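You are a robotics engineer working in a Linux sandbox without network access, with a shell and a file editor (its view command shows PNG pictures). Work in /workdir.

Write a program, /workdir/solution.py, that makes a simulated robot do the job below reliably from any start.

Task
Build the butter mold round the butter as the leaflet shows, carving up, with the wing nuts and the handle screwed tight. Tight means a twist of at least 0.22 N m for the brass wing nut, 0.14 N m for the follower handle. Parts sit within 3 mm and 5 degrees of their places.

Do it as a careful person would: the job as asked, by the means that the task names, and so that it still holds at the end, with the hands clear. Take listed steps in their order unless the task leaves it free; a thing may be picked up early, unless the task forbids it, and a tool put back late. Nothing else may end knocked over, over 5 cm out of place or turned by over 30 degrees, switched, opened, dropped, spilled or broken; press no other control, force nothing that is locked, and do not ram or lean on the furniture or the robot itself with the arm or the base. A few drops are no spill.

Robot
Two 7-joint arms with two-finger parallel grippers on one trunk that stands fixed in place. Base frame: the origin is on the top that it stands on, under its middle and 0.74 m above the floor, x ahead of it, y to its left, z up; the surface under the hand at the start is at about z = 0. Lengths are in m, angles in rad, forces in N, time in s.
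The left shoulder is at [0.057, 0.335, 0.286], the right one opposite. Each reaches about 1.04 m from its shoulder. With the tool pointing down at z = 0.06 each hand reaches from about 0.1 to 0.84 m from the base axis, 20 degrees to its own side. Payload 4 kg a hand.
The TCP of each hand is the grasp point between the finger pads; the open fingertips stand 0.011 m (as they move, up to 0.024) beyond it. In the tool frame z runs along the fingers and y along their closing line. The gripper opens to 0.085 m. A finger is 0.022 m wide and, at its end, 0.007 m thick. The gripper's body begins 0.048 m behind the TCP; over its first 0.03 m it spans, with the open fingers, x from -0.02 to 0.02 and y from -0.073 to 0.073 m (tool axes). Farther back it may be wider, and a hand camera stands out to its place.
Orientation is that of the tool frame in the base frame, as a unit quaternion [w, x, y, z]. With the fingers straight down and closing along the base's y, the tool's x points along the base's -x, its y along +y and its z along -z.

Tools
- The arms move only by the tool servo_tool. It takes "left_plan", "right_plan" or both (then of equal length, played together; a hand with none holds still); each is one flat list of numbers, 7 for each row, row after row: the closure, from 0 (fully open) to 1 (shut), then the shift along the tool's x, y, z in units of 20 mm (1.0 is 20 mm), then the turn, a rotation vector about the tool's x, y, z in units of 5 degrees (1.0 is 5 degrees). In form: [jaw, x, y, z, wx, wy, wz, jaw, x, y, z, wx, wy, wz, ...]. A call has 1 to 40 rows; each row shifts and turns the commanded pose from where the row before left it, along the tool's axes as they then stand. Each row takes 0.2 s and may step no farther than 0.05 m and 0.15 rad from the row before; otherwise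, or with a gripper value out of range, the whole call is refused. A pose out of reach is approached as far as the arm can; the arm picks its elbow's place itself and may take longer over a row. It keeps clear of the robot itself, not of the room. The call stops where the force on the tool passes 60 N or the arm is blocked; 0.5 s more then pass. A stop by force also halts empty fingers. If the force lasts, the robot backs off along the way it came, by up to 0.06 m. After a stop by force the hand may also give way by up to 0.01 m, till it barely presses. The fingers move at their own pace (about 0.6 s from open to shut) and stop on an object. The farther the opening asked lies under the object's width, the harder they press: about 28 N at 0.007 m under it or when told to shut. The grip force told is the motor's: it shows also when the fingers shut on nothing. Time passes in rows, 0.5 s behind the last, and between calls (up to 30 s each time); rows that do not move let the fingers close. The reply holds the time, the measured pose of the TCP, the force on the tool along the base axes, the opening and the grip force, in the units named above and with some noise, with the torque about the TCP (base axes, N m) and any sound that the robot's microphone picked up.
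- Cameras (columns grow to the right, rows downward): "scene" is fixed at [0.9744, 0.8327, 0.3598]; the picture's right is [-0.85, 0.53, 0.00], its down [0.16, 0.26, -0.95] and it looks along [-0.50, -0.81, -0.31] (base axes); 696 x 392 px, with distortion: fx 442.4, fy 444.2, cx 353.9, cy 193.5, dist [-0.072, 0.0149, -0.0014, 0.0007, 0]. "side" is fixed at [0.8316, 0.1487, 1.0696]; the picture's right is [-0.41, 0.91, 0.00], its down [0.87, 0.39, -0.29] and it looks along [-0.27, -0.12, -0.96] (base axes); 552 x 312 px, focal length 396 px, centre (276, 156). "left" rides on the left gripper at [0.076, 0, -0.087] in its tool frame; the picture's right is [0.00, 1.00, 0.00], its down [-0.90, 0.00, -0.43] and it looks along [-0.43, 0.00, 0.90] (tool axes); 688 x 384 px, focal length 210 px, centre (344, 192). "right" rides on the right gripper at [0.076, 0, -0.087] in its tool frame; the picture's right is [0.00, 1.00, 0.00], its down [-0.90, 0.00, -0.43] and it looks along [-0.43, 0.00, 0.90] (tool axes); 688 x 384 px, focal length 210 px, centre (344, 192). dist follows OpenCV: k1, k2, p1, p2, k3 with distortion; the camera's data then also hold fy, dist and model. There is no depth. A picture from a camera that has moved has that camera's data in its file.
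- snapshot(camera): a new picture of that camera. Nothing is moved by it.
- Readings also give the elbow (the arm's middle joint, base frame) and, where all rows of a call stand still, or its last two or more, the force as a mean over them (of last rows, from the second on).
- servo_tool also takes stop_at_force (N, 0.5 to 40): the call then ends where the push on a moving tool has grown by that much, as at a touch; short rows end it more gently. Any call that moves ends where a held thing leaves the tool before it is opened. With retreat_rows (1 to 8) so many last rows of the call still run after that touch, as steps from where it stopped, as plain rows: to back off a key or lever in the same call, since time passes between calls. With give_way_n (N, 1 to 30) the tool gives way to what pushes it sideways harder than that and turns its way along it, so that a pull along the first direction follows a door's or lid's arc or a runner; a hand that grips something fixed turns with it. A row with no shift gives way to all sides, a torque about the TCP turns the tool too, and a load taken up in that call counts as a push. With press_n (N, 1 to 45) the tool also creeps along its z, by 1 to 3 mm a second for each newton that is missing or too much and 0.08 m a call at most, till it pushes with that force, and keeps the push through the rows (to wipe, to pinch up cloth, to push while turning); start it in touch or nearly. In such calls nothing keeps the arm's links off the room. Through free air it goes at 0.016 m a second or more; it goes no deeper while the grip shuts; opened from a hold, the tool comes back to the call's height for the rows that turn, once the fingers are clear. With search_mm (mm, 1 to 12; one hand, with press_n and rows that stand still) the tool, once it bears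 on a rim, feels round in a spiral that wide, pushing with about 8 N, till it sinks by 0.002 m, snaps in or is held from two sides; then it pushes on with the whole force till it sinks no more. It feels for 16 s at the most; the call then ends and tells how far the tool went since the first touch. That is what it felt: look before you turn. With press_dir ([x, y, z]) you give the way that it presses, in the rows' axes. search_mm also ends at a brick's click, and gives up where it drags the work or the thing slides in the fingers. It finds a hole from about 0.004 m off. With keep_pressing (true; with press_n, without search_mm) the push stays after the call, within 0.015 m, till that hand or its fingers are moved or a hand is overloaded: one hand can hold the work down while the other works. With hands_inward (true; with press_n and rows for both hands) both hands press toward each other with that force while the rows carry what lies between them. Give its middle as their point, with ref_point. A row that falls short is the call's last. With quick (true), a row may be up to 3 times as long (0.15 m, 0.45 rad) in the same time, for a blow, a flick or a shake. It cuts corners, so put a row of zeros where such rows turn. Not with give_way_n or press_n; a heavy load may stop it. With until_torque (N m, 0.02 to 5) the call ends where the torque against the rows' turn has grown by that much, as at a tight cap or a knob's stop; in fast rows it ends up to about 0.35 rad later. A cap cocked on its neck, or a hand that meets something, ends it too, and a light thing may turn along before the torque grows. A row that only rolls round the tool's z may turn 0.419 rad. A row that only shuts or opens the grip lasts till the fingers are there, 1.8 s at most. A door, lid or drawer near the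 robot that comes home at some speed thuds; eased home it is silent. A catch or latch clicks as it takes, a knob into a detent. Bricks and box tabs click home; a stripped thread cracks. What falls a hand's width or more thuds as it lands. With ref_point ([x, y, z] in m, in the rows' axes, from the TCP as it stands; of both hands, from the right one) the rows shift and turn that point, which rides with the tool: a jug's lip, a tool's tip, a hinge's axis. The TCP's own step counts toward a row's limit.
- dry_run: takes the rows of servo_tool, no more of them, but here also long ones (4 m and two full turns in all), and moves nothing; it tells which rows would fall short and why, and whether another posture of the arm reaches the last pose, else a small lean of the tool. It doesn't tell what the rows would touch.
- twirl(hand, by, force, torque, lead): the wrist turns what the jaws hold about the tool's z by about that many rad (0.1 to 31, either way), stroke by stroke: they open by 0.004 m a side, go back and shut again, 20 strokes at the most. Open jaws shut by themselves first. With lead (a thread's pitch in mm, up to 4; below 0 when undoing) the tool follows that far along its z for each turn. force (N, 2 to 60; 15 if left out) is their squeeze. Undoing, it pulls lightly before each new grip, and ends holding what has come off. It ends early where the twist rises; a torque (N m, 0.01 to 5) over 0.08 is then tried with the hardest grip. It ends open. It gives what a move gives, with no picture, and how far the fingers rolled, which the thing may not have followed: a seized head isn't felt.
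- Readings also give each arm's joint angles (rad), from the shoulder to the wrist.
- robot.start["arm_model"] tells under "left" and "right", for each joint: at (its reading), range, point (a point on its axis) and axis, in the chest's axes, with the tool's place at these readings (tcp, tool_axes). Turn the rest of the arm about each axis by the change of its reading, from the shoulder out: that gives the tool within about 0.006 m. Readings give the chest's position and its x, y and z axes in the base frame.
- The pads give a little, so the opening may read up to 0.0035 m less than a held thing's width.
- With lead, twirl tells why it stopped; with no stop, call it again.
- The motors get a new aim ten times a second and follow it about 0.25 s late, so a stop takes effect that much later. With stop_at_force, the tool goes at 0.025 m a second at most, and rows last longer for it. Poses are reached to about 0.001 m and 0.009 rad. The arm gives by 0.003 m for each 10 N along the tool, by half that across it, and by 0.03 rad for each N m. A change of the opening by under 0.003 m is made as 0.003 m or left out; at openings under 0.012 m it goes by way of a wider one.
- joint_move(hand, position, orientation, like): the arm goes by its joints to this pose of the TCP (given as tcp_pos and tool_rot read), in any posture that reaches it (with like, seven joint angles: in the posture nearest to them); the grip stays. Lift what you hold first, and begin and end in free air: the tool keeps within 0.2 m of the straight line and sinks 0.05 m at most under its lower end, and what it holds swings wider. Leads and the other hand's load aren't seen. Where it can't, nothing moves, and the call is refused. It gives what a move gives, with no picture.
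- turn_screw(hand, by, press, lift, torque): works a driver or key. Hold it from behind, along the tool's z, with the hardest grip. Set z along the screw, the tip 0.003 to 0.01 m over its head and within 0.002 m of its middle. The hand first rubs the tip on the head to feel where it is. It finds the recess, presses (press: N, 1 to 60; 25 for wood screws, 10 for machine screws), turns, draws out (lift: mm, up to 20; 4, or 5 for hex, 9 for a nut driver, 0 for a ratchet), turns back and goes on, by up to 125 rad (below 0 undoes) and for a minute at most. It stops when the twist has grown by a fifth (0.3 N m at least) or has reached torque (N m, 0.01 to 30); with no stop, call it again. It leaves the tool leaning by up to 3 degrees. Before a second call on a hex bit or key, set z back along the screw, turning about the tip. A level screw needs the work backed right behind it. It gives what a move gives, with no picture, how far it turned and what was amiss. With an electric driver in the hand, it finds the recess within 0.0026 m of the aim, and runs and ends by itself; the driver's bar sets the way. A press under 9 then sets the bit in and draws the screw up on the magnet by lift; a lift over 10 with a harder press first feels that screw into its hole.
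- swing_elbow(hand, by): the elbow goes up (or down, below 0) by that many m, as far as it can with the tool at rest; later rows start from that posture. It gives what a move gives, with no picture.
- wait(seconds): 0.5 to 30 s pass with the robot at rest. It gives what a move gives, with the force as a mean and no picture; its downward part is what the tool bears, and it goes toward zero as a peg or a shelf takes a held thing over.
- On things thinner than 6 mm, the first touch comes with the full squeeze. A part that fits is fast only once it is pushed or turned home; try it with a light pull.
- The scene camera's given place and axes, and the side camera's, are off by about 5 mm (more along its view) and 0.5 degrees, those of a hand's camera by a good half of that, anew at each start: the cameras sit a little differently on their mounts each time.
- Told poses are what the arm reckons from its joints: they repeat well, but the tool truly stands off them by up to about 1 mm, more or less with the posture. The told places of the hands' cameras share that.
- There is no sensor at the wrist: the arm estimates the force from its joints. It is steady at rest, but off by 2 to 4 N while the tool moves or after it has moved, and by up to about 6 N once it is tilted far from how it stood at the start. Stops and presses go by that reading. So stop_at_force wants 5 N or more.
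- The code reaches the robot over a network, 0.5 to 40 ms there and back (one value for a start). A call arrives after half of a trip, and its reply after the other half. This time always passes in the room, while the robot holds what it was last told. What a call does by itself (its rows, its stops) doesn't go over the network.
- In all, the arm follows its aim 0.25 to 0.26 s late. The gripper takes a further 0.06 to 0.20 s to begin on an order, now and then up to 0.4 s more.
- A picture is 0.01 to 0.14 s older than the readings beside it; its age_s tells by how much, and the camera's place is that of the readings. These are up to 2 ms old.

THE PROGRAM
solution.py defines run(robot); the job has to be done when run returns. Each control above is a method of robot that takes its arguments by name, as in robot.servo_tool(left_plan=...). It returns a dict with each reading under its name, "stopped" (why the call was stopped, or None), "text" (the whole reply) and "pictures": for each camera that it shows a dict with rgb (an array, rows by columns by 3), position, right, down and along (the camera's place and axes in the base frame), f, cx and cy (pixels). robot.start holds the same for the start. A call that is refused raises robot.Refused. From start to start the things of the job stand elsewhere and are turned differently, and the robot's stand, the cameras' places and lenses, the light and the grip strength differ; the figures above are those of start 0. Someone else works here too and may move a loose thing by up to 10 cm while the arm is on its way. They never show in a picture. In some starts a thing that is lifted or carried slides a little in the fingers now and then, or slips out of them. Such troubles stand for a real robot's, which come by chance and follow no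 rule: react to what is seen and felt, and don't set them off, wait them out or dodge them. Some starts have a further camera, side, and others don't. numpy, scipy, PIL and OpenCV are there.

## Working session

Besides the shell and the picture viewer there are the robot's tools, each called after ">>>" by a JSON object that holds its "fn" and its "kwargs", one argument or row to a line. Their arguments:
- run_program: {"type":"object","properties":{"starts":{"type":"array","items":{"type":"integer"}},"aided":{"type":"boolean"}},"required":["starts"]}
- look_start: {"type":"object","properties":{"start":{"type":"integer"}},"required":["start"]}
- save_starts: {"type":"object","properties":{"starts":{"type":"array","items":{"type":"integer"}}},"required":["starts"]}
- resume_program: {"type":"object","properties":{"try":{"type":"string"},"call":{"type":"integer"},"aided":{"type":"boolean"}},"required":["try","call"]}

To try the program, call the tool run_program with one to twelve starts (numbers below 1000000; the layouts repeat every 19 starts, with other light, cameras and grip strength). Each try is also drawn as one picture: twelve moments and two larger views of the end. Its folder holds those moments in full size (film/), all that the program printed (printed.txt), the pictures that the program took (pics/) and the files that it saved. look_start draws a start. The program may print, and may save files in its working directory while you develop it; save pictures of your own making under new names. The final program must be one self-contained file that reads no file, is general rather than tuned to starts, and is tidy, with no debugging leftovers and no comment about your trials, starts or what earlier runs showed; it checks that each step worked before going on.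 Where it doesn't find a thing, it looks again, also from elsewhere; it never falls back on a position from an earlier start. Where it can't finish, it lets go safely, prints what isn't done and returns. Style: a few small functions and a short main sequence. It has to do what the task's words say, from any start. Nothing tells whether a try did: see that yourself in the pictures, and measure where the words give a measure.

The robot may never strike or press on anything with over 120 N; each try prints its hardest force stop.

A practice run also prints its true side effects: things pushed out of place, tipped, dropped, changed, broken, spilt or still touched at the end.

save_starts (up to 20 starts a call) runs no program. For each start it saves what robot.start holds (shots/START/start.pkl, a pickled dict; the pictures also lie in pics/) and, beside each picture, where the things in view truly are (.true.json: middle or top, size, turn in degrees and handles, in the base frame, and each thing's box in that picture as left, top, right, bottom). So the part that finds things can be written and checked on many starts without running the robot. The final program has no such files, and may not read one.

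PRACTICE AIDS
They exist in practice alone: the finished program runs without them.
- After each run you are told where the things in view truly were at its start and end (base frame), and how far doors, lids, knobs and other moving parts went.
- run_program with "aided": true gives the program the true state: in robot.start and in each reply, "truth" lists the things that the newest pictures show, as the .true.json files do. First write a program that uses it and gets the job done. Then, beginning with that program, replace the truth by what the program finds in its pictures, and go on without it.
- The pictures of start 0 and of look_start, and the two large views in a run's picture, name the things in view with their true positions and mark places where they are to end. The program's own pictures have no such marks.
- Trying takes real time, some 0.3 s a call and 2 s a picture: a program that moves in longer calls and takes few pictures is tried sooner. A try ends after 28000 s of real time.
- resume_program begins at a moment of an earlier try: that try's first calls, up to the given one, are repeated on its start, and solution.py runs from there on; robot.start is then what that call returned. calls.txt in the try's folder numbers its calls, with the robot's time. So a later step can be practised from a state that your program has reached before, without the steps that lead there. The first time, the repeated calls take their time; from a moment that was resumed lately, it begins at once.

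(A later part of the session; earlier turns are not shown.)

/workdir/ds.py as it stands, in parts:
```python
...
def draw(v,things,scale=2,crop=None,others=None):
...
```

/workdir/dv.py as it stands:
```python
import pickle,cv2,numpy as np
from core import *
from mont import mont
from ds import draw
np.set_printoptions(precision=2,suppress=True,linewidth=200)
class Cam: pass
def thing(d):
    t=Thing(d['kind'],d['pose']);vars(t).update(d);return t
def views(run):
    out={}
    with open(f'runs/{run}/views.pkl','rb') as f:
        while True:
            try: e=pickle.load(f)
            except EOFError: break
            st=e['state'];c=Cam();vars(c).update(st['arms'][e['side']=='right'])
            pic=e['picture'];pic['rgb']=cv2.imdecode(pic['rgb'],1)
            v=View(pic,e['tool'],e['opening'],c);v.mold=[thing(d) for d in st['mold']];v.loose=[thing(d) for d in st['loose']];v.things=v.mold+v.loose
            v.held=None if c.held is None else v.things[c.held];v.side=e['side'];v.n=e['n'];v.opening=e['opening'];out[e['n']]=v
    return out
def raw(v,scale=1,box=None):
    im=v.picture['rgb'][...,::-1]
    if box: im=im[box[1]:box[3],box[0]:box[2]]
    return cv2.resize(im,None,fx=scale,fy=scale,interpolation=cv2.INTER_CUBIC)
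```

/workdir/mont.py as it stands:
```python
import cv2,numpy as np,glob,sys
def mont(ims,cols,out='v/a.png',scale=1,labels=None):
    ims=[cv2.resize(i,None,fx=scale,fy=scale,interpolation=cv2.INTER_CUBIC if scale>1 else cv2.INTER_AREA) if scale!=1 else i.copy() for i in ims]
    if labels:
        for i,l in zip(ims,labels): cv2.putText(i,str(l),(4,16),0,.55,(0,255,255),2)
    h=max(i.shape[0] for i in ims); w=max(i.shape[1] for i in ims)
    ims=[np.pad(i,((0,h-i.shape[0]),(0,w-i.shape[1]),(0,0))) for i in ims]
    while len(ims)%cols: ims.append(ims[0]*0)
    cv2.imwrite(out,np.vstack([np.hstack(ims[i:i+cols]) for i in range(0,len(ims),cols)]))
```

```bash
cd /workdir && cat > t_o.py <<'E'
from dv import *
V=views('017_start9');ims=[]
for n in (122,125,143):
    v=V[n];ims.append(draw(v,[v.held],2.2,None,v.things)[:,400:1100] if v.held else raw(v,2.2)[:,400:1100])
mont(ims,3)
E
python t_o.py; grep -A0 trials runs/017_start9/log.txt | grep -E "^(122|125|153|156) "
```

```text
122 242       trials [0.47 0.46 0.48 0.55 0.51 0.57]
122 242       trials [0.9  0.51 0.54 0.92 0.92]
125 249       trials [0.41 0.69 0.69 0.43 0.66 0.4 ]
125 249       trials [0.87 0.44 0.48 0.87 0.88]
153 291       trials [0.58 0.62 0.8  0.76 0.71 0.46]
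153 291       trials [0.91 0.91 0.52 0.91 0.91]
156 298       trials [0.45 0.78 0.7  0.66 0.77 0.58]
156 298       trials [0.93 0.6  0.52 0.93 0.93]
```

View /workdir/v/a.png

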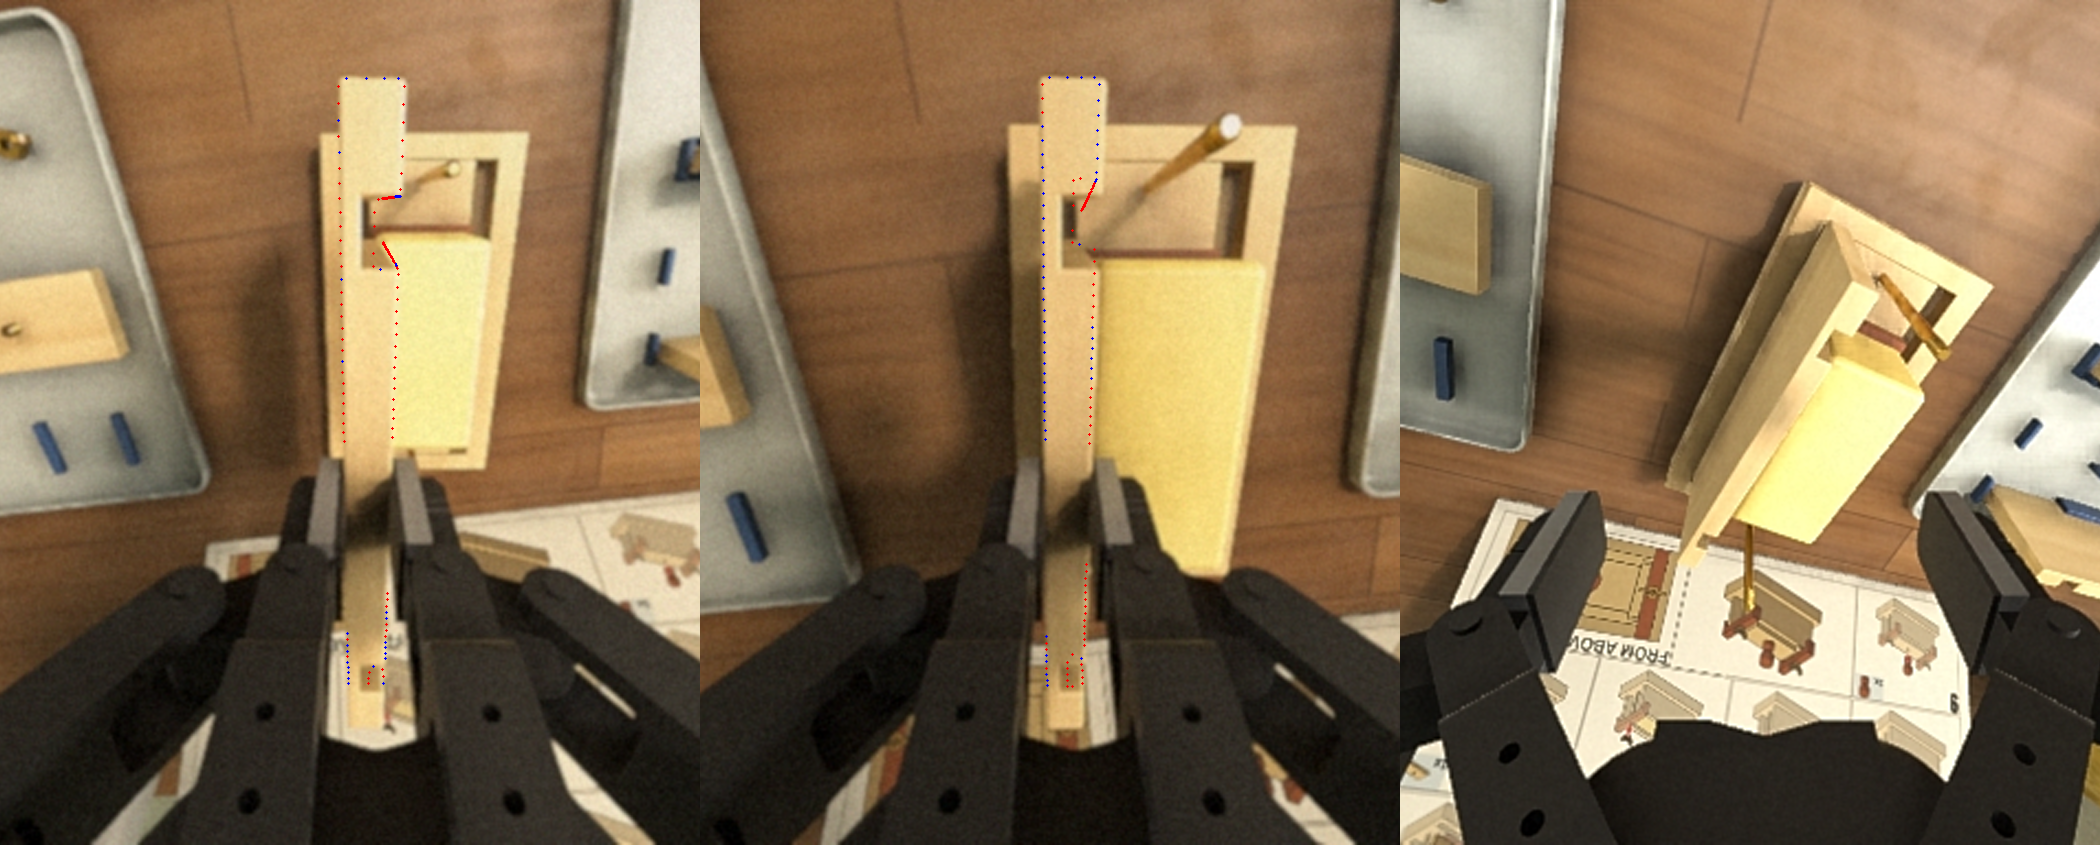

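```bash
cd /workdir && cat > t_o.py <<'E'
from dv import *
V=views('017_start18');ims=[]
print([n for n in V if 180<n<256])
for n in (188,199,229,246):
    v=V[n];ims.append(raw(v,3,(240,30,450,300)))
mont(ims,4,scale=.75)
E
python t_o.py; grep -l twirl runs/*/calls.txt; sed -n 384,440p runs/017_start18/calls.log | awk '{print $1,$(NF-13),$(NF-12),$(NF-11),$(NF-10),$(NF-9),$(NF-8),$(NF-7),$(NF-6),$(NF-5),$(NF-3),$(NF-2),$NF}' | sed -n '2~3p'
cat > solution.py <<'E'
import numpy as np, pickle
def run(robot):
    out=[]
    def go(rows,tag,**k):
        r=robot.servo_tool(left_plan=[float(x) for row in rows for x in row],**k);out.append((tag,r["left_joint angles"],r["left_torque"],r["left_force"]))
    go([[1,0,0,0,0,0,-4.5]]*11,"pre")
    for rep in range(2):
        for i in range(36): go([[1,0,0,0,0,0,.8]],"f%d"%rep)
        go([[1,0,0,0,0,0,-3.6]]*8,"back")
    for i in range(20): go([[1,0,0,0,0,0,-.4],[1,0,0,0,0,0,.4]],"wig2")
    for i in range(20): go([[1,0,0,0,0,0,-2],[1,0,0,0,0,0,2]],"wig10")
    for i in range(20): go([[1,0,0,0,0,0,.2]],"f1deg")
    for i in range(10): go([[1,0,0,.1*(-1)**i,0,0,0]],"z")
    pickle.dump(out,open("noise.pkl","wb"))
E
```

```text
[185, 188, 199, 202, 205, 208, 215, 218, 229, 233, 236, 239, 246, 254]
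385 150.4] F [-2.1, 1.8, 7.0] T [0.01, -0.23, 0.11] 4.0 34.4 -1.148
388 150.4] F [-1.6, 1.0, 7.3] T [-0.04, -0.08, 0.06] 4.0 34.3 -1.148
391 150.4] F [-3.1, 2.3, 6.1] T [0.07, -0.27, 0.18] 4.5 34.4 -0.953
394 150.3] F [-3.9, 2.4, 5.8] T [-0.19, -0.3, 0.17] 4.0 34.0 -0.953
397 ] F [-2.0, 2.4, 6.1] T [-0.35, 0.11, 0.41] 4.5 34.3 -0.784
400 ] F [-2.6, 2.2, 5.3] T [-0.16, -0.21, 0.35] 4.5 34.2 -0.78
403 149.9] F [-2.2, 1.8, 6.2] T [0.07, -0.05, 0.19] 4.0 34.3 -0.782
406 149.9] F [-1.6, 2.5, 6.5] T [0.09, -0.18, 0.17] 4.0 34.5 -0.78
409 149.8] F [-1.4, 3.2, 5.4] T [-0.07, -0.09, 0.61] 4.7 34.4 -0.649
412 149.7] F [0.8, 3.3, 2.8] T [-0.18, 0.11, 0.41] 4.5 34.6 -0.641
415 149.7] F [-0.5, 3.2, 3.6] T [-0.08, -0.39, 0.27] 4.5 34.6 -0.641
418 149.7] F [-0.1, 3.8, 3.6] T [-0.18, -0.38, 0.17] 4.0 34.5 -0.642
421 149.6] F [-1.4, 1.2, 3.4] T [0.16, -0.39, 0.6] 4.7 35.1 -0.578
424 149.6] F [-1.0, 2.1, 3.1] T [0.05, -0.47, 0.37] 4.5 34.5 -0.578
427 149.5] F [-1.9, 2.3, 3.6] T [-0.08, -0.12, 0.2] 4.0 34.0 -0.583
430 149.5] F [-0.1, 0.0, 2.4] T [0.09, -0.19, 0.28] 4.0 34.3 -0.578
433 149.5] F [-0.9, 1.9, 3.6] T [-0.19, -0.08, 0.16] 4.0 34.6 -0.579
436 149.3] F [0.6, 0.4, 4.4] T [-0.19, -0.24, 0.21] 4.5 34.8 -0.459
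439 torque grew by the amount asked; the commanded pose now the one
```

View /workdir/v/a.png

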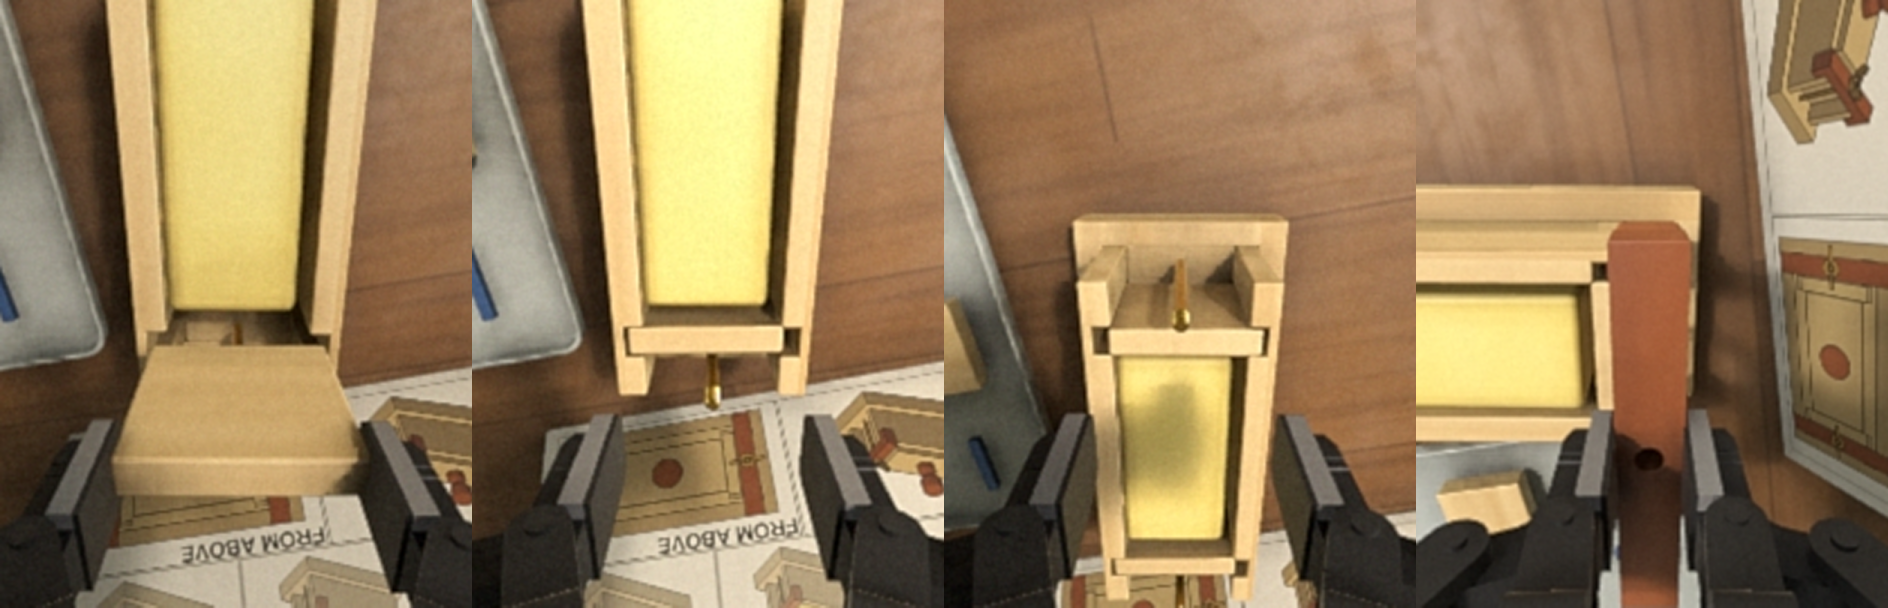

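>>> {"fn": "run_program", "kwargs": {
  "starts": [18]
}}

```text
start 18: the program ran to its end; ended at 118 s after 145 calls; force stops 0; side effects: none; picture: runs/018_start18/film.png
truly, at the start (base frame, m): mold base middle [0.426, 0.045, 0.062], turned 170.0 degrees; carved plate middle [0.385, 0.225, 0.018], turned 90.0 degrees; butter block middle [0.575, -0.359, 0.03], turned -76.0 degrees; side board middle [0.361, -0.299, 0.046], turned 93.0 degrees; end board middle [0.479, -0.352, 0.039], turned 93.0 degrees; yoke middle [0.54, 0.439, 0.018], turned 0.0 degrees; side board middle [0.416, -0.296, 0.046], turned 93.0 degrees; end board middle [0.473, -0.233, 0.039], turned 93.0 degrees; yoke middle [0.595, 0.449, 0.018], turned 167.0 degrees; follower board middle [0.48, 0.225, 0.025], turned 90.0 degrees; brass wing nut middle [0.58, 0.195, 0.014], turned 90.0 degrees; brass wing nut middle [0.375, 0.399, 0.012], turned -23.0 degrees; follower handle middle [0.438, 0.393, 0.019], turned -6.0 degrees; enamel tray middle [0.485, 0.28, 0.008], turned 90.0 degrees; enamel tray middle [0.471, -0.293, 0.01], turned 93.0 degrees; butter mold leaflet middle [0.185, -0.024, 0.133], turned 91.0 degrees
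truly, at the end (base frame, m): mold base middle [0.426, 0.045, 0.062], turned 170.0 degrees; carved plate middle [0.385, 0.225, 0.018], turned 90.0 degrees; butter block middle [0.575, -0.359, 0.03], turned -76.0 degrees; side board middle [0.361, -0.299, 0.046], turned 93.0 degrees; end board middle [0.479, -0.352, 0.039], turned 93.0 degrees; yoke middle [0.54, 0.439, 0.018], turned 0.0 degrees; side board middle [0.416, -0.296, 0.046], turned 93.0 degrees; end board middle [0.473, -0.233, 0.039], turned 93.0 degrees; yoke middle [0.595, 0.449, 0.018], turned 167.0 degrees; follower board middle [0.48, 0.225, 0.025], turned 90.0 degrees; brass wing nut middle [0.58, 0.195, 0.014], turned 90.0 degrees; brass wing nut middle [0.375, 0.399, 0.012], turned -23.0 degrees; follower handle middle [0.438, 0.393, 0.019], turned -6.0 degrees; enamel tray middle [0.485, 0.28, 0.008], turned 90.0 degrees; enamel tray middle [0.471, -0.293, 0.01], turned 93.0 degrees; butter mold leaflet middle [0.185, -0.024, 0.133], turned 91.0 degrees
```

```bash
cd /workdir && wc -l src/*.py && cat src/a_geometry.py
```

```text
  170 src/a_geometry.py
  383 src/b_vision.py
  172 src/c_arm.py
  156 src/d_bench.py
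  415 src/e_steps.py
 1296 total
"""Builds the butter mold round the butter, in the order that its leaflet shows.

Lengths are in mm and angles in degrees; a pose is a 4 x 4 matrix in the robot's base frame.
Parts are found by fitting their edges to the pictures of the hand cameras.
"""
import collections
import functools
import itertools
import typing

import cv2
import numpy as np
from scipy.spatial import ConvexHull
from scipy.spatial.transform import Rotation


class Trouble(Exception):
    """A step did not work."""


# ---------------------------------------------------------------- poses

def frame(x=0., y=0., z=0., yaw=0., pitch=0., roll=0.):
    pose = np.eye(4)
    pose[:3, :3] = Rotation.from_euler("ZYX", [yaw, pitch, roll], degrees=True).as_matrix()
    pose[:3, 3] = x, y, z
    return pose


def from_twist(twist):
    """The pose for a shift and a rotation vector."""
    pose = frame(*twist[:3])
    pose[:3, :3] = Rotation.from_rotvec(twist[3:], degrees=True).as_matrix()
    return pose


def to_twist(pose):
    return np.r_[pose[:3, 3], Rotation.from_matrix(pose[:3, :3]).as_rotvec(degrees=True)]


def apply(pose, points):
    return np.asarray(points, float) @ pose[:3, :3].T + pose[:3, 3]


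def heading(vector):
    return np.degrees(np.arctan2(vector[1], vector[0]))


def wrap(angle, period=360):
    return (angle + period / 2) % period - period / 2


def unit(vectors):
    return vectors / np.maximum(np.linalg.norm(vectors, axis=-1, keepdims=True), 1e-9)


def angle_between(a, b):
    return np.degrees(np.arccos(np.clip(unit(a) @ unit(b), -1, 1)))


def apart(a, b):
    """The level distance between two poses."""
    return np.linalg.norm(a[:2, 3] - b[:2, 3])


inv = np.linalg.inv


# ---------------------------------------------------------------- shapes

def box(x0, x1, y0, y1, z0, z1):
    return np.array(list(itertools.product((x0, x1), (y0, y1), (z0, z1))), float)


def rounded(corners, radius):
    """A piece grown by that radius all round."""
    ways = unit(np.array([way for way in itertools.product((-1., 0, 1), repeat=3) if any(way)]))
    return (corners[:, None] + radius * ways).reshape(-1, 3)


def turned(profile, x=0.):
    """A piece turned on a lathe, from (radius, height) pairs."""
    angles = np.radians(np.arange(0, 360, 15))
    return np.array([(x + r * np.cos(a), r * np.sin(a), z) for r, z in profile for a in angles])


def mirrored(piece, axis=0):
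    return [piece, piece * (1 - 2 * np.eye(3)[axis])]


class Shape:
    """A union of convex pieces, with sample points along its edges."""

    def __init__(self, pieces, holes=(), spacing=2.5):
        hulls = [ConvexHull(piece) for piece in pieces]
        self.pieces = pieces
        self.solids = [np.unique(hull.equations.round(5), axis=0) for hull in hulls]
        edges = []
        for hull, own in zip(hulls, self.solids):
            samples = np.array(list(self.edge_samples(hull, spacing)))
            for solid in self.solids:
                if solid is not own:
                    samples = samples[depth_outside(solid, samples[:, 0]) > .02]
            edges.append(samples)
        for (x, z, radius), a in itertools.product(holes, np.radians(np.arange(0, 360, 24))):
            out = np.array([np.cos(a), np.sin(a), 0])
            edges.append([[radius * out + (x, 0, z), (-out[1], out[0], 0), (0, 0, 1), -out]])
        self.points, self.tangents, self.face_a, self.face_b = np.concatenate(edges).transpose(1, 0, 2)
        self.core = self.points - 2.5 * unit(self.face_a + self.face_b)
        self.points = self.points - EDGE_ROUNDING * unit(self.face_a + self.face_b)
        self.low, self.high = np.vstack(pieces).min(0), np.vstack(pieces).max(0)

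    @staticmethod
    def edge_samples(hull, spacing):
        """Yields a point, the tangent and the normals of the two faces that meet there."""
        normals = hull.equations[:, :3]
        for i, corner in np.ndindex(hull.neighbors.shape):
            j = hull.neighbors[i, corner]
            if j > i and normals[i] @ normals[j] < .9999:
                a, b = hull.points[np.delete(hull.simplices[i], corner)]
                count = max(1, int(np.linalg.norm(b - a) / spacing))
                for t in (np.arange(count) + .5) / count:
                    yield a + t * (b - a), unit(b - a), normals[i], normals[j]

    def distance(self, points):
        """How far points lie outside (at least), or inside when below zero."""
        return np.min([depth_outside(solid, points) for solid in self.solids], axis=0)

    def hides(self, eye, points):
        hidden = np.zeros(len(points), bool)
        for solid in self.solids:
            slope = (points - eye) @ solid[:, :3].T
            cut = -(solid[:, :3] @ eye + solid[:, 3] + .35) / np.where(slope == 0, 1e-9, slope)
            hidden |= np.where(slope < 0, cut, 0).max(1) < np.where(slope >= 0, cut, 1).min(1, initial=1)
        return hidden


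def depth_outside(solid, points):
    return (points @ solid[:, :3].T + solid[:, 3]).max(1)


def tray(rim):
    return Shape([box(-146, 146, -136, 136, 0, 4), *mirrored(box(146, 150, -132, 132, 0, rim)),
                  *mirrored(box(-142, 142, 136, 140, 0, rim), 1)], spacing=6)


EDGE_ROUNDING = .25
STUD_X, STUD_TOP, WALL_TOP = 83, 124, 100
WING = [(5.5, 9.5), (7, 3), (10.5, 3.5), (18, 12), (18, 17), (16, 19.6), (13, 20), (11, 18.5)]

# Each part has its origin in the middle of its underside, its length along x and its top toward z.
SHAPES = {
    "base": Shape([box(-105, 105, -56, 56, 0, 16), box(-92.5, 92.5, -28.7, 28.7, 16, 30),
                   *mirrored(box(-92.5, 92.5, 41.3, 56, 16, 30), 1), *mirrored(box(92.5, 105, -56, 56, 16, 30)),
                   *mirrored(turned([(2.8, 30), (3, 123), (2, STUD_TOP)], STUD_X)),
                   *mirrored(turned([(3.1, 30), (3.1, 36), (2.1, 37)], 45))]),
    "plate": Shape([box(-59.5, 59.5, -28, 28, 0, 12)], holes=[(-45, 12, 3.6), (45, 12, 3.6)]),
    "butter": Shape([rounded(box(-52.3, 52.3, -23.3, 23.3, 2.7, 49.3), 3)]),
    "side board": Shape([box(-92, 92, -6, 1, 0, 84), box(-60.2, 60.2, 1, 6, 0, 84),
                         *mirrored(box(73.2, 92, 1, 6, 0, 84))]),
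    "end board": Shape([box(-32.3, 32.3, -6, 6, 0, 70)]),
    "yoke": Shape([box(-56, 56, -9, 9, 16, 32), *mirrored(box(42, 56, -9, 9, 0, 16))], holes=[(0, 32, 3.9)]),
    "wing nut": Shape([turned([(8, 0), (8, 9.5)]),
                       *mirrored(np.array([(x, y, z) for x, z in WING for y in (-2.1, 2.1)]))],
                      holes=[(0, 9.5, 3)], spacing=1.5),
    "follower": Shape([box(-59.5, 59.5, -28, 28, 0, 16), turned([(3.5, 16), (3.5, 25), (2.5, 26)])]),
    "handle": Shape([turned([(13, 0), (13, 12), (10, 21)]),
                     turned([(10, 21), (16, 30), (16, 47), (9, 52), (3, 53)])]),
    "tray": tray(18),
}
```

```bash
cd /workdir && cat src/b_vision.py
```

```text
# ---------------------------------------------------------------- things and the gripper

class Thing:
    def __init__(self, kind, pose):
        self.kind, self.pose = kind, pose

    @property
    def shape(self):
        return SHAPES[self.kind]

    @property
    def middle(self):
        return apply(self.pose, (self.shape.low + self.shape.high) / 2)

    @property
    def upright(self):
        return self.pose[2, 2] > .9


def finger_reach(opening):
    """How far the fingertips stand beyond the TCP: they move on an arc as they close."""
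    return np.sqrt(57.5 ** 2 - (opening / 2 - 5.65) ** 2) - 33.3


def gripper_pieces(opening):
    """Pads, finger backs, links and palm in the tool frame."""
    pad, tip = opening / 2, finger_reach(opening)
    link = np.vstack([box(-15, 15, pad + 3, pad + 20, tip - 52, tip - 40), box(-20, 20, 5, 62 + pad / 4, -80, -62)])
    back = np.vstack([box(-11, 11, pad + 6, pad + 11, tip - 20, tip - 17), box(-13, 13, pad + 6, pad + 19, tip - 45, tip - 38)])
    return [*mirrored(box(-11, 11, pad, pad + 7, tip - 38, tip), 1), *mirrored(back, 1), *mirrored(link, 1),
            box(-17, 17, -42, 42, -70, -48), box(-30, 30, -43, 43, -150, -70)]


# ---------------------------------------------------------------- pictures

class View:
    """One picture of a hand camera, with the pose that the tool had."""

    def __init__(self, picture, tool, opening, camera):
        self.picture, self.tool, self.camera = picture, tool, camera
        self.rgb = cv2.GaussianBlur(picture["rgb"].astype(np.float32), (0, 0), .6)
        self.focal = np.array([picture["f"], picture.get("fy", picture["f"])])
        self.centre = np.array([picture["cx"], picture["cy"]]) - .5
        self.clear = self.mask(apply(tool, piece) for piece in gripper_pieces(opening))
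        self.clear[:6] = self.clear[-6:] = self.clear[:, :6] = self.clear[:, -6:] = 0

    @property
    def eye(self):
        return self.tool @ self.camera.mount

    def pixels(self, seen):
        """Where points, given in the camera's frame, appear."""
        flat = seen[..., :2] / np.maximum(seen[..., 2:], 5)
        if "dist" in self.picture:
            k1, k2 = self.picture["dist"][:2]
            r2 = np.minimum((flat ** 2).sum(-1, keepdims=True), 4)
            flat = flat * (1 + k1 * r2 + k2 * r2 ** 2)
        return flat * self.focal + self.centre

    def project(self, points):
        return self.pixels(apply(inv(self.eye), points))

    def mask(self, pieces):
        """Zero where convex pieces cover the picture, one elsewhere."""
        free = np.ones(self.rgb.shape[:2], np.float32)
        for piece in pieces:
            cv2.fillConvexPoly(free, cv2.convexHull(self.project(piece).round().astype(np.int32)), 0)
        return cv2.erode(free, np.ones((5, 5)))

    def free_of(self, things):
        return self.mask(apply(t.pose, piece) for t in things if t.kind != "tray" for piece in t.shape.pieces)


def sample(image, pixels):
    grid = np.float32(pixels).reshape(len(pixels), -1, 2)
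    return cv2.remap(image, grid, None, cv2.INTER_LINEAR).reshape(pixels.shape[:-1] + image.shape[2:])


def ramp(value, zero, one):
    return np.clip((value - zero) / (one - zero), 0, 1)


def table_hue(views):
    """The table top's hue, against which the woods and the brass are told apart."""
    top = np.stack(np.meshgrid(np.arange(360, 680, 5.), np.arange(-560, 560, 5.), [0.]), -1)[:, :, 0]
    colours = np.vstack([sample(v.rgb, v.project(top))[sample(v.clear, v.project(top)) > .9] for v in views])
    hue, saturation, value = cv2.cvtColor(colours[None] / 255, cv2.COLOR_RGB2HSV)[0].T
    return np.median(hue[(saturation > .22) & (value > .25) & (value < .95) & (hue < 60)])


def likeness(kind, rgb, table_hue):
    """How well colours suit a kind of thing, from 0 to 1. Pale things may be burnt out to white."""
    hue, saturation, value = np.moveaxis(cv2.cvtColor(rgb / 255, cv2.COLOR_RGB2HSV), -1, 0)
    if kind in ("plate", "yoke", "handle"):
        return ramp(hue, table_hue - 1.5, table_hue - 4.5) * ramp(saturation, .3, .42) * ramp(value, .12, .2)
    if kind == "wing nut":
        return ramp(hue, table_hue + 4, table_hue + 9) * ramp(hue, 80, 66) * ramp(saturation, .36, .52)
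    if kind == "tray":
        return ramp(saturation, .35, .22)
    pale = ramp(hue, table_hue + 2, table_hue + 7) * ramp(hue, 85, 70) * ramp(saturation, .1, .2) * ramp(value, .3, .5)
    return np.maximum(pale, ramp(value, .93, .98))


# ---------------------------------------------------------------- fitting a part's edges

def visible_edges(view, thing, others):
    """The part's edge samples that the picture should show: points, pixels, normals and their stakes in a score."""
    shape, eye = thing.shape, view.eye[:3, 3]
    local_eye = apply(inv(thing.pose), eye)
    rays = local_eye - shape.points
    front_a, front_b = (rays * shape.face_a).sum(1) > 0, (rays * shape.face_b).sum(1) > 0
    sharp = (shape.face_a * shape.face_b).sum(1) < .3
    outline = front_a != front_b
    index = np.flatnonzero(outline | (front_a & sharp))
    index = index[~shape.hides(local_eye, shape.points[index])]
    points = apply(thing.pose, shape.points[index])
    pixels = view.project(points)
    if not len(index):
        return points, pixels, pixels, index
    along = unit(view.project(points + shape.tangents[index] @ thing.pose[:3, :3].T) - pixels)
    normals = along[:, ::-1] * (1, -1)
    keep = sample(view.clear, pixels) > .99
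    for other in others:
        if other is not thing and other.kind != "tray" and apart(other.pose, thing.pose) < 260:
            back = inv(other.pose)
            keep &= ~other.shape.hides(apply(back, eye), apply(back, points))
    offsets = pixels[None] - pixels[:, None]
    across, lengthwise = (abs((offsets * d[:, None]).sum(-1)) for d in (normals, along))
    crowded = (across > .7) & (across < 2.8) & (lengthwise < 2.2) & (outline[index][None] | ~outline[index][:, None])
    keep &= ~crowded.any(1)
    direction = abs(shape.tangents[index[keep]]).argmax(1)
    rarity = np.sqrt(keep.sum() / 2 / np.maximum(np.bincount(direction)[direction], 8))
    return points[keep], pixels[keep], normals[keep], np.where(outline[index[keep]], 1, .4) * rarity


def edge_offsets(view, pixels, normals, reach):
    """For each sample: how far along its normal the best edge lies, and that edge's contrast."""
    steps = np.arange(-reach - 2, reach + 2.01, .25)
    along = normals[:, ::-1] * (1, -1)
    line = pixels[:, None] + steps[:, None] * normals[:, None]
    before, on, after = (sample(view.rgb, line + side * along[:, None]) for side in (-1.2, 0, 1.2))
    profile = (before + on + after) / 3
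    contrast = np.linalg.norm(profile[:, 8:] - profile[:, :-8], axis=-1)
    slant = np.linalg.norm(after - before, axis=-1)[:, 4:-4]
    steps, rows = steps[4:-4], np.arange(len(pixels))
    peak = (contrast >= np.roll(contrast, 1, 1)) & (contrast > np.roll(contrast, -1, 1)) & (slant < .6 * contrast + 3)
    merit = peak * (abs(steps) <= reach) * np.sqrt(contrast) * np.exp(-.5 * (steps / reach) ** 2)
    best = np.clip(merit.argmax(1), 2, len(steps) - 3)
    a, b, c = (contrast[rows, best + k] for k in (-2, 0, 2))
    fine = np.clip(.25 * (a - c) / np.minimum(a - 2 * b + c, -1e-6), -.3, .3)
    return steps[best] + fine, b * (merit.max(1) > 0)


def edge_terms(things, views, others, reach):
    """Edge points, their pixel errors, weights, the errors' gradients in the base frame, and their stakes."""
    terms = [(np.zeros((0, 3)), np.zeros(0), np.zeros(0), np.zeros((0, 3)), np.zeros(0))]
    for thing, view in itertools.product(things, views):
        points, pixels, normals, stakes = visible_edges(view, thing, others)
        if len(points):
            offsets, contrast = edge_offsets(view, pixels, normals, reach)
            slopes = np.stack([((view.project(points + step) - pixels) * normals).sum(1) for step in np.eye(3)], 1)
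            terms.append((points, offsets, ramp(contrast, 7, 22), slopes, stakes))
    return map(np.concatenate, zip(*terms))


def twist_rows(axes, points, slopes):
    """The errors' gradients by a shift and turn about the given axes."""
    local, slopes = apply(inv(axes), points), slopes @ axes[:3, :3]
    return np.hstack([slopes, np.radians(np.cross(local, slopes))])


def robust_step(rows, errors, weights, prior, so_far, scale):
    """A weighted least squares step that ignores stray edges and heeds the prior spreads."""
    step = np.zeros(len(prior))
    for softness in (2, 1.4, 1, 1):
        w = weights / (1 + ((errors - rows @ step) / (scale * softness)) ** 2) ** 2 / EDGE_NOISE ** 2
        step = np.linalg.solve((rows.T * w) @ rows + np.diag(prior ** -2.), (rows.T * w) @ errors - so_far * prior ** -2.)
    return step


EDGE_NOISE = 1.2


def shift(things, motion):
    for thing in things:
        thing.pose = motion @ thing.pose


def fit(things, views, others, spread, axes, reaches=(5, 3, 2, 1.5)):
    """Moves things together onto the pictures' edges and returns that motion. The spread is along the given axes."""
    twist, motion = np.zeros(6), np.eye(4)
    for reach in reaches:
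        points, errors, weights, slopes, _ = edge_terms(things, views, others, reach)
        rows = twist_rows(axes @ frame(*twist[:3]), points, slopes)
        twist += robust_step(rows, errors, weights, np.array(spread, float), twist, reach / 2.5)
        before, motion = motion, axes @ from_twist(twist) @ inv(axes)
        shift(things, motion @ inv(before))
    return motion


def agreement(things, views, others):
    """The share of the expected edges that the pictures show; zero if too little is in sight."""
    _, errors, weights, _, stakes = edge_terms(things, views, others, 2)
    return (stakes * weights * ramp(abs(errors), 1.3, .6)).sum() / max(stakes.sum(), 16)


def refit(things, views, others, spread, axes, nudges=(np.eye(4),)):
    """Fits things close to where they are thought to be, or from a nudge if that agrees clearly better."""
    motion = fit(things, views, others, spread, axes, (3, 2, 1.5))
    trials = [(agreement(things, views, others), .08, motion)]
    for nudge in nudges:
        start = axes @ nudge @ inv(axes)
        shift(things, start @ inv(motion))
        motion = fit(things, views, others, 6 * np.array(spread), start @ axes) @ start
        trials.append((agreement(things, views, others), 0, motion))
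    log("      trials", np.array([trial[0] for trial in trials]))
    score, _, best = max(trials, key=lambda trial: trial[0] + trial[1])
    shift(things, best @ inv(motion))
    return score


def calibrate(camera, base, views):
    """Finds the camera's true place on the hand from pictures of the base taken all round."""
    prior, total = np.array([30, 30, .5, .05, .05, 20, 3, 3, 6, .4, .4, .4]), np.zeros(12)
    base.pose = frame(*base.pose[:2, 3], 0, heading(base.pose[:, 0]))
    axes, base_before, mount_before = frame(*base.middle), base.pose, camera.mount
    for reach in (7, 5, 3, 2, 1.5, 1.5):
        terms = []
        for view in views:
            points, errors, weights, slopes, _ = edge_terms([base], [view], [], reach)
            terms.append((np.hstack([twist_rows(axes, points, slopes), -twist_rows(view.eye, points, slopes)]),
                          errors, weights))
        total += robust_step(*map(np.concatenate, zip(*terms)), prior, total, reach / 2.5)
        base.pose = axes @ from_twist(total[:6]) @ inv(axes) @ base_before
        camera.mount = mount_before @ from_twist(total[6:])


# ---------------------------------------------------------------- searching for a part

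# The ways in which each kind may rest: the pose at no turn, and the height at which its outline is sharpest.
RESTS = {
    "base": [(frame(), 30)],
    "tray": [(frame(), 18)],
    "plate": [(frame(z=12), 24), (frame(z=2), 14)],
    "butter": [(frame(z=4), 56)],
    "side board": [(frame(z=4), 88)],
    "end board": [(frame(z=4), 74)],
    "yoke": [(frame(z=2), 34)],
    "wing nut": [(frame(z=3), 15), (frame(y=10, z=10, roll=90), 11)],
    "follower": [(frame(z=12), 28), (frame(z=2), 18)],
    "handle": [(frame(y=26, z=15, roll=85), 18), (frame(z=2), 44)],
}


def plan_picture(kind, views, xs, ys, height, known):
    """The pictures, less the known things, on a level plane: two channels of edge direction and one of colour."""
    grid = np.stack([*np.meshgrid(xs, ys), np.full((len(ys), len(xs)), height)], -1)
    total, count = 0, 0
    for view in views:
        pixels = view.project(grid)
        flat, clear = sample(view.rgb, pixels), sample(view.clear * view.free_of(known), pixels)[..., None]
        gx, gy = (cv2.Sobel(flat, -1, *order) / 4 for order in ((1, 0), (0, 1)))
        cos2, sin2, power = (gx * gx - gy * gy).sum(-1), 2 * (gx * gy).sum(-1), (gx * gx + gy * gy).sum(-1)
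        total += clear * np.stack([cos2 / (power + 900), sin2 / (power + 900),
                                   likeness(kind, flat, view.camera.table_hue)], -1)
        count += clear
    return cv2.GaussianBlur(np.float32(total / np.maximum(count, 1)), (0, 0), .8)


def outline_from_above(shape, pose, height):
    """Edge points and their directions near a height, as seen from above."""
    eye = apply(inv(pose), (0, 0, 2000))
    front_a, front_b = ((faces @ unit(eye)) > .05 for faces in (shape.face_a, shape.face_b))
    points, tangents = apply(pose, shape.points), shape.tangents @ pose[:3, :3].T
    keep = (front_a != front_b) & ~shape.hides(eye, shape.points) & (abs(tangents[:, 2]) < .8)
    keep &= abs(points[:, 2] - height) < 10
    return points[keep, :2], np.arctan2(tangents[keep, 1], tangents[keep, 0])


@functools.cache
def template(kind, way, yaw, cell):
    """What plan_picture should look like round the part when it rests in that way."""
    rest, height = RESTS[kind][way]
    shape, pose = SHAPES[kind], frame(yaw=yaw) @ rest
    corners = [apply(pose, piece)[:, :2] / cell for piece in shape.pieces]
    half = int(abs(np.vstack(corners)).max()) + 5
    cos2, sin2, inner = np.zeros((3, 2 * half + 1, 2 * half + 1), np.float32)
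    points, directions = outline_from_above(shape, pose, height)
    cols, rows = (points / cell + half).round().astype(int).T
    np.add.at(cos2, (rows, cols), -np.cos(2 * directions) / len(points))
    np.add.at(sin2, (rows, cols), -np.sin(2 * directions) / len(points))
    for piece in corners:
        cv2.fillConvexPoly(inner, cv2.convexHull(np.int32((piece + half) * 16)), 1, shift=4)
    rim = cv2.dilate(inner, np.ones((7, 7))) - cv2.dilate(inner, np.ones((3, 3)))
    return cos2, sin2, .6 * inner / inner.sum() - .3 * rim / rim.sum()


def candidates(kind, views, area, known, number):
    """The most likely poses of a kind of part within an area (x0, x1, y0, y1)."""
    size = np.linalg.norm(SHAPES[kind].high - SHAPES[kind].low)
    cell = 1.5 * (1 + size // 150)
    xs, ys = (np.arange(low - size / 2, high + size / 2, cell) for low, high in (area[:2], area[2:]))
    inside = ((ys >= area[2]) & (ys <= area[3]))[:, None] & (xs >= area[0]) & (xs <= area[1])
    for way, (rest, height) in enumerate(RESTS[kind]):
        channels = cv2.split(plan_picture(kind, views, xs, ys, height, known))
        one_sided = kind == "side board" or abs(rest[2, 2]) < .9
        best, best_yaw = np.full(inside.shape, -9.), np.zeros(inside.shape)
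        for yaw in np.arange(0, 360 if one_sided else 180, min(10, 260 * cell / size)):
            kernels = template(kind, way, yaw, cell)
            score = sum(cv2.filter2D(c, -1, k, borderType=cv2.BORDER_CONSTANT) for c, k in zip(channels, kernels))
            best_yaw[score > best] = yaw
            best = np.maximum(best, score)
        best[~inside] = -9
        for _ in range(number):
            row, col = np.unravel_index(best.argmax(), best.shape)
            if best[row, col] > .25:
                yield frame(xs[col], ys[row], 0, best_yaw[row, col]) @ rest
            best[max(row - 6, 0):row + 7, max(col - 6, 0):col + 7] = -9


def colour_agreement(thing, views):
    """How well the colours just inside the part's upper edges suit it."""
    points = apply(thing.pose, thing.shape.core)
    points = points[points[:, 2] >= np.median(points[:, 2])]
    total = count = 0
    for view in views:
        pixels = view.project(points)[None]
        clear = sample(view.clear, pixels)
        total += (clear * likeness(thing.kind, sample(view.rgb, pixels), view.camera.table_hue)).sum()
        count += clear.sum()
    return total / max(count, 1)


def overlap(a, b):
    """Whether two things would take up the same room."""
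    if "tray" in (a.kind, b.kind):
        return a.kind == b.kind and apart(a.pose, b.pose) < 200
    return any((p.shape.distance(apply(inv(p.pose) @ q.pose, q.shape.core)) < -.5).mean() > .02 for p, q in ((a, b), (b, a)))


def freedom(thing):
    """How far a thing that rests somewhere may be off a first guess."""
    tilt = 8 if not thing.upright else 1.5 if thing.kind == "yoke" else .15
    return np.array([30, 30, 3, tilt, tilt, 20])


def search(kind, views, area, others, number, guesses=()):
    """Up to that many things of a kind that the pictures show in an area, the surest first."""
    scored = []
    for pose in [*guesses, *candidates(kind, views, area, others, number + 3)]:
        for yaw in (0, 180) if kind == "side board" else (0,):
            thing = Thing(kind, pose @ frame(yaw=yaw))
            fit([thing], views, others, freedom(thing), frame(*thing.middle))
            scored.append((agreement([thing], views, others) * min(1, .3 + colour_agreement(thing, views)), thing))
    found = []
    for score, thing in sorted(scored, key=lambda pair: -pair[0]):
        if score > SURE and len(found) < number and not any(overlap(thing, other) for other in found + others):
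            found.append(thing)
            log("found", kind, score, thing.middle, heading(thing.pose[:, 0]), np.degrees(np.arccos(min(1, thing.pose[2, 2]))))
    return found


SURE = .2


# ---------------------------------------------------------------- other things to be read from a picture

def carving_shows(view, plate):
    """Whether the three rosettes on the plate's upper face look darker than the wood beside them."""
    spots = [(x + dx, y, 12) for x in (-23, 0, 23) for dx, y in itertools.product((-4.5, 4.5), (-4.5, 4.5))]
    rosettes, beside = (sample(view.rgb, view.project(apply(plate.pose, np.multiply(spots, (1, stretch, 1))))).sum(-1)
                        for stretch in (1, 3.4))
    log("carving", np.median(rosettes / beside))
    return np.median(rosettes / beside) < .93


def clutter(view, point):
    """From 0 where a plain surface shows round a point, to 1 where there are edges or it is hidden."""
    steps = np.arange(-34, 35, 2.)
    pixels = view.project(point + np.stack(np.meshgrid(steps, steps, [0.]), -1)[:, :, 0])
    colours = sample(view.rgb, pixels)
    sharpest = max(np.linalg.norm(np.diff(colours, axis=axis), axis=-1).max() for axis in (0, 1))
    return max(ramp(sharpest, 15, 60), 1 - sample(view.clear, pixels).min())
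```

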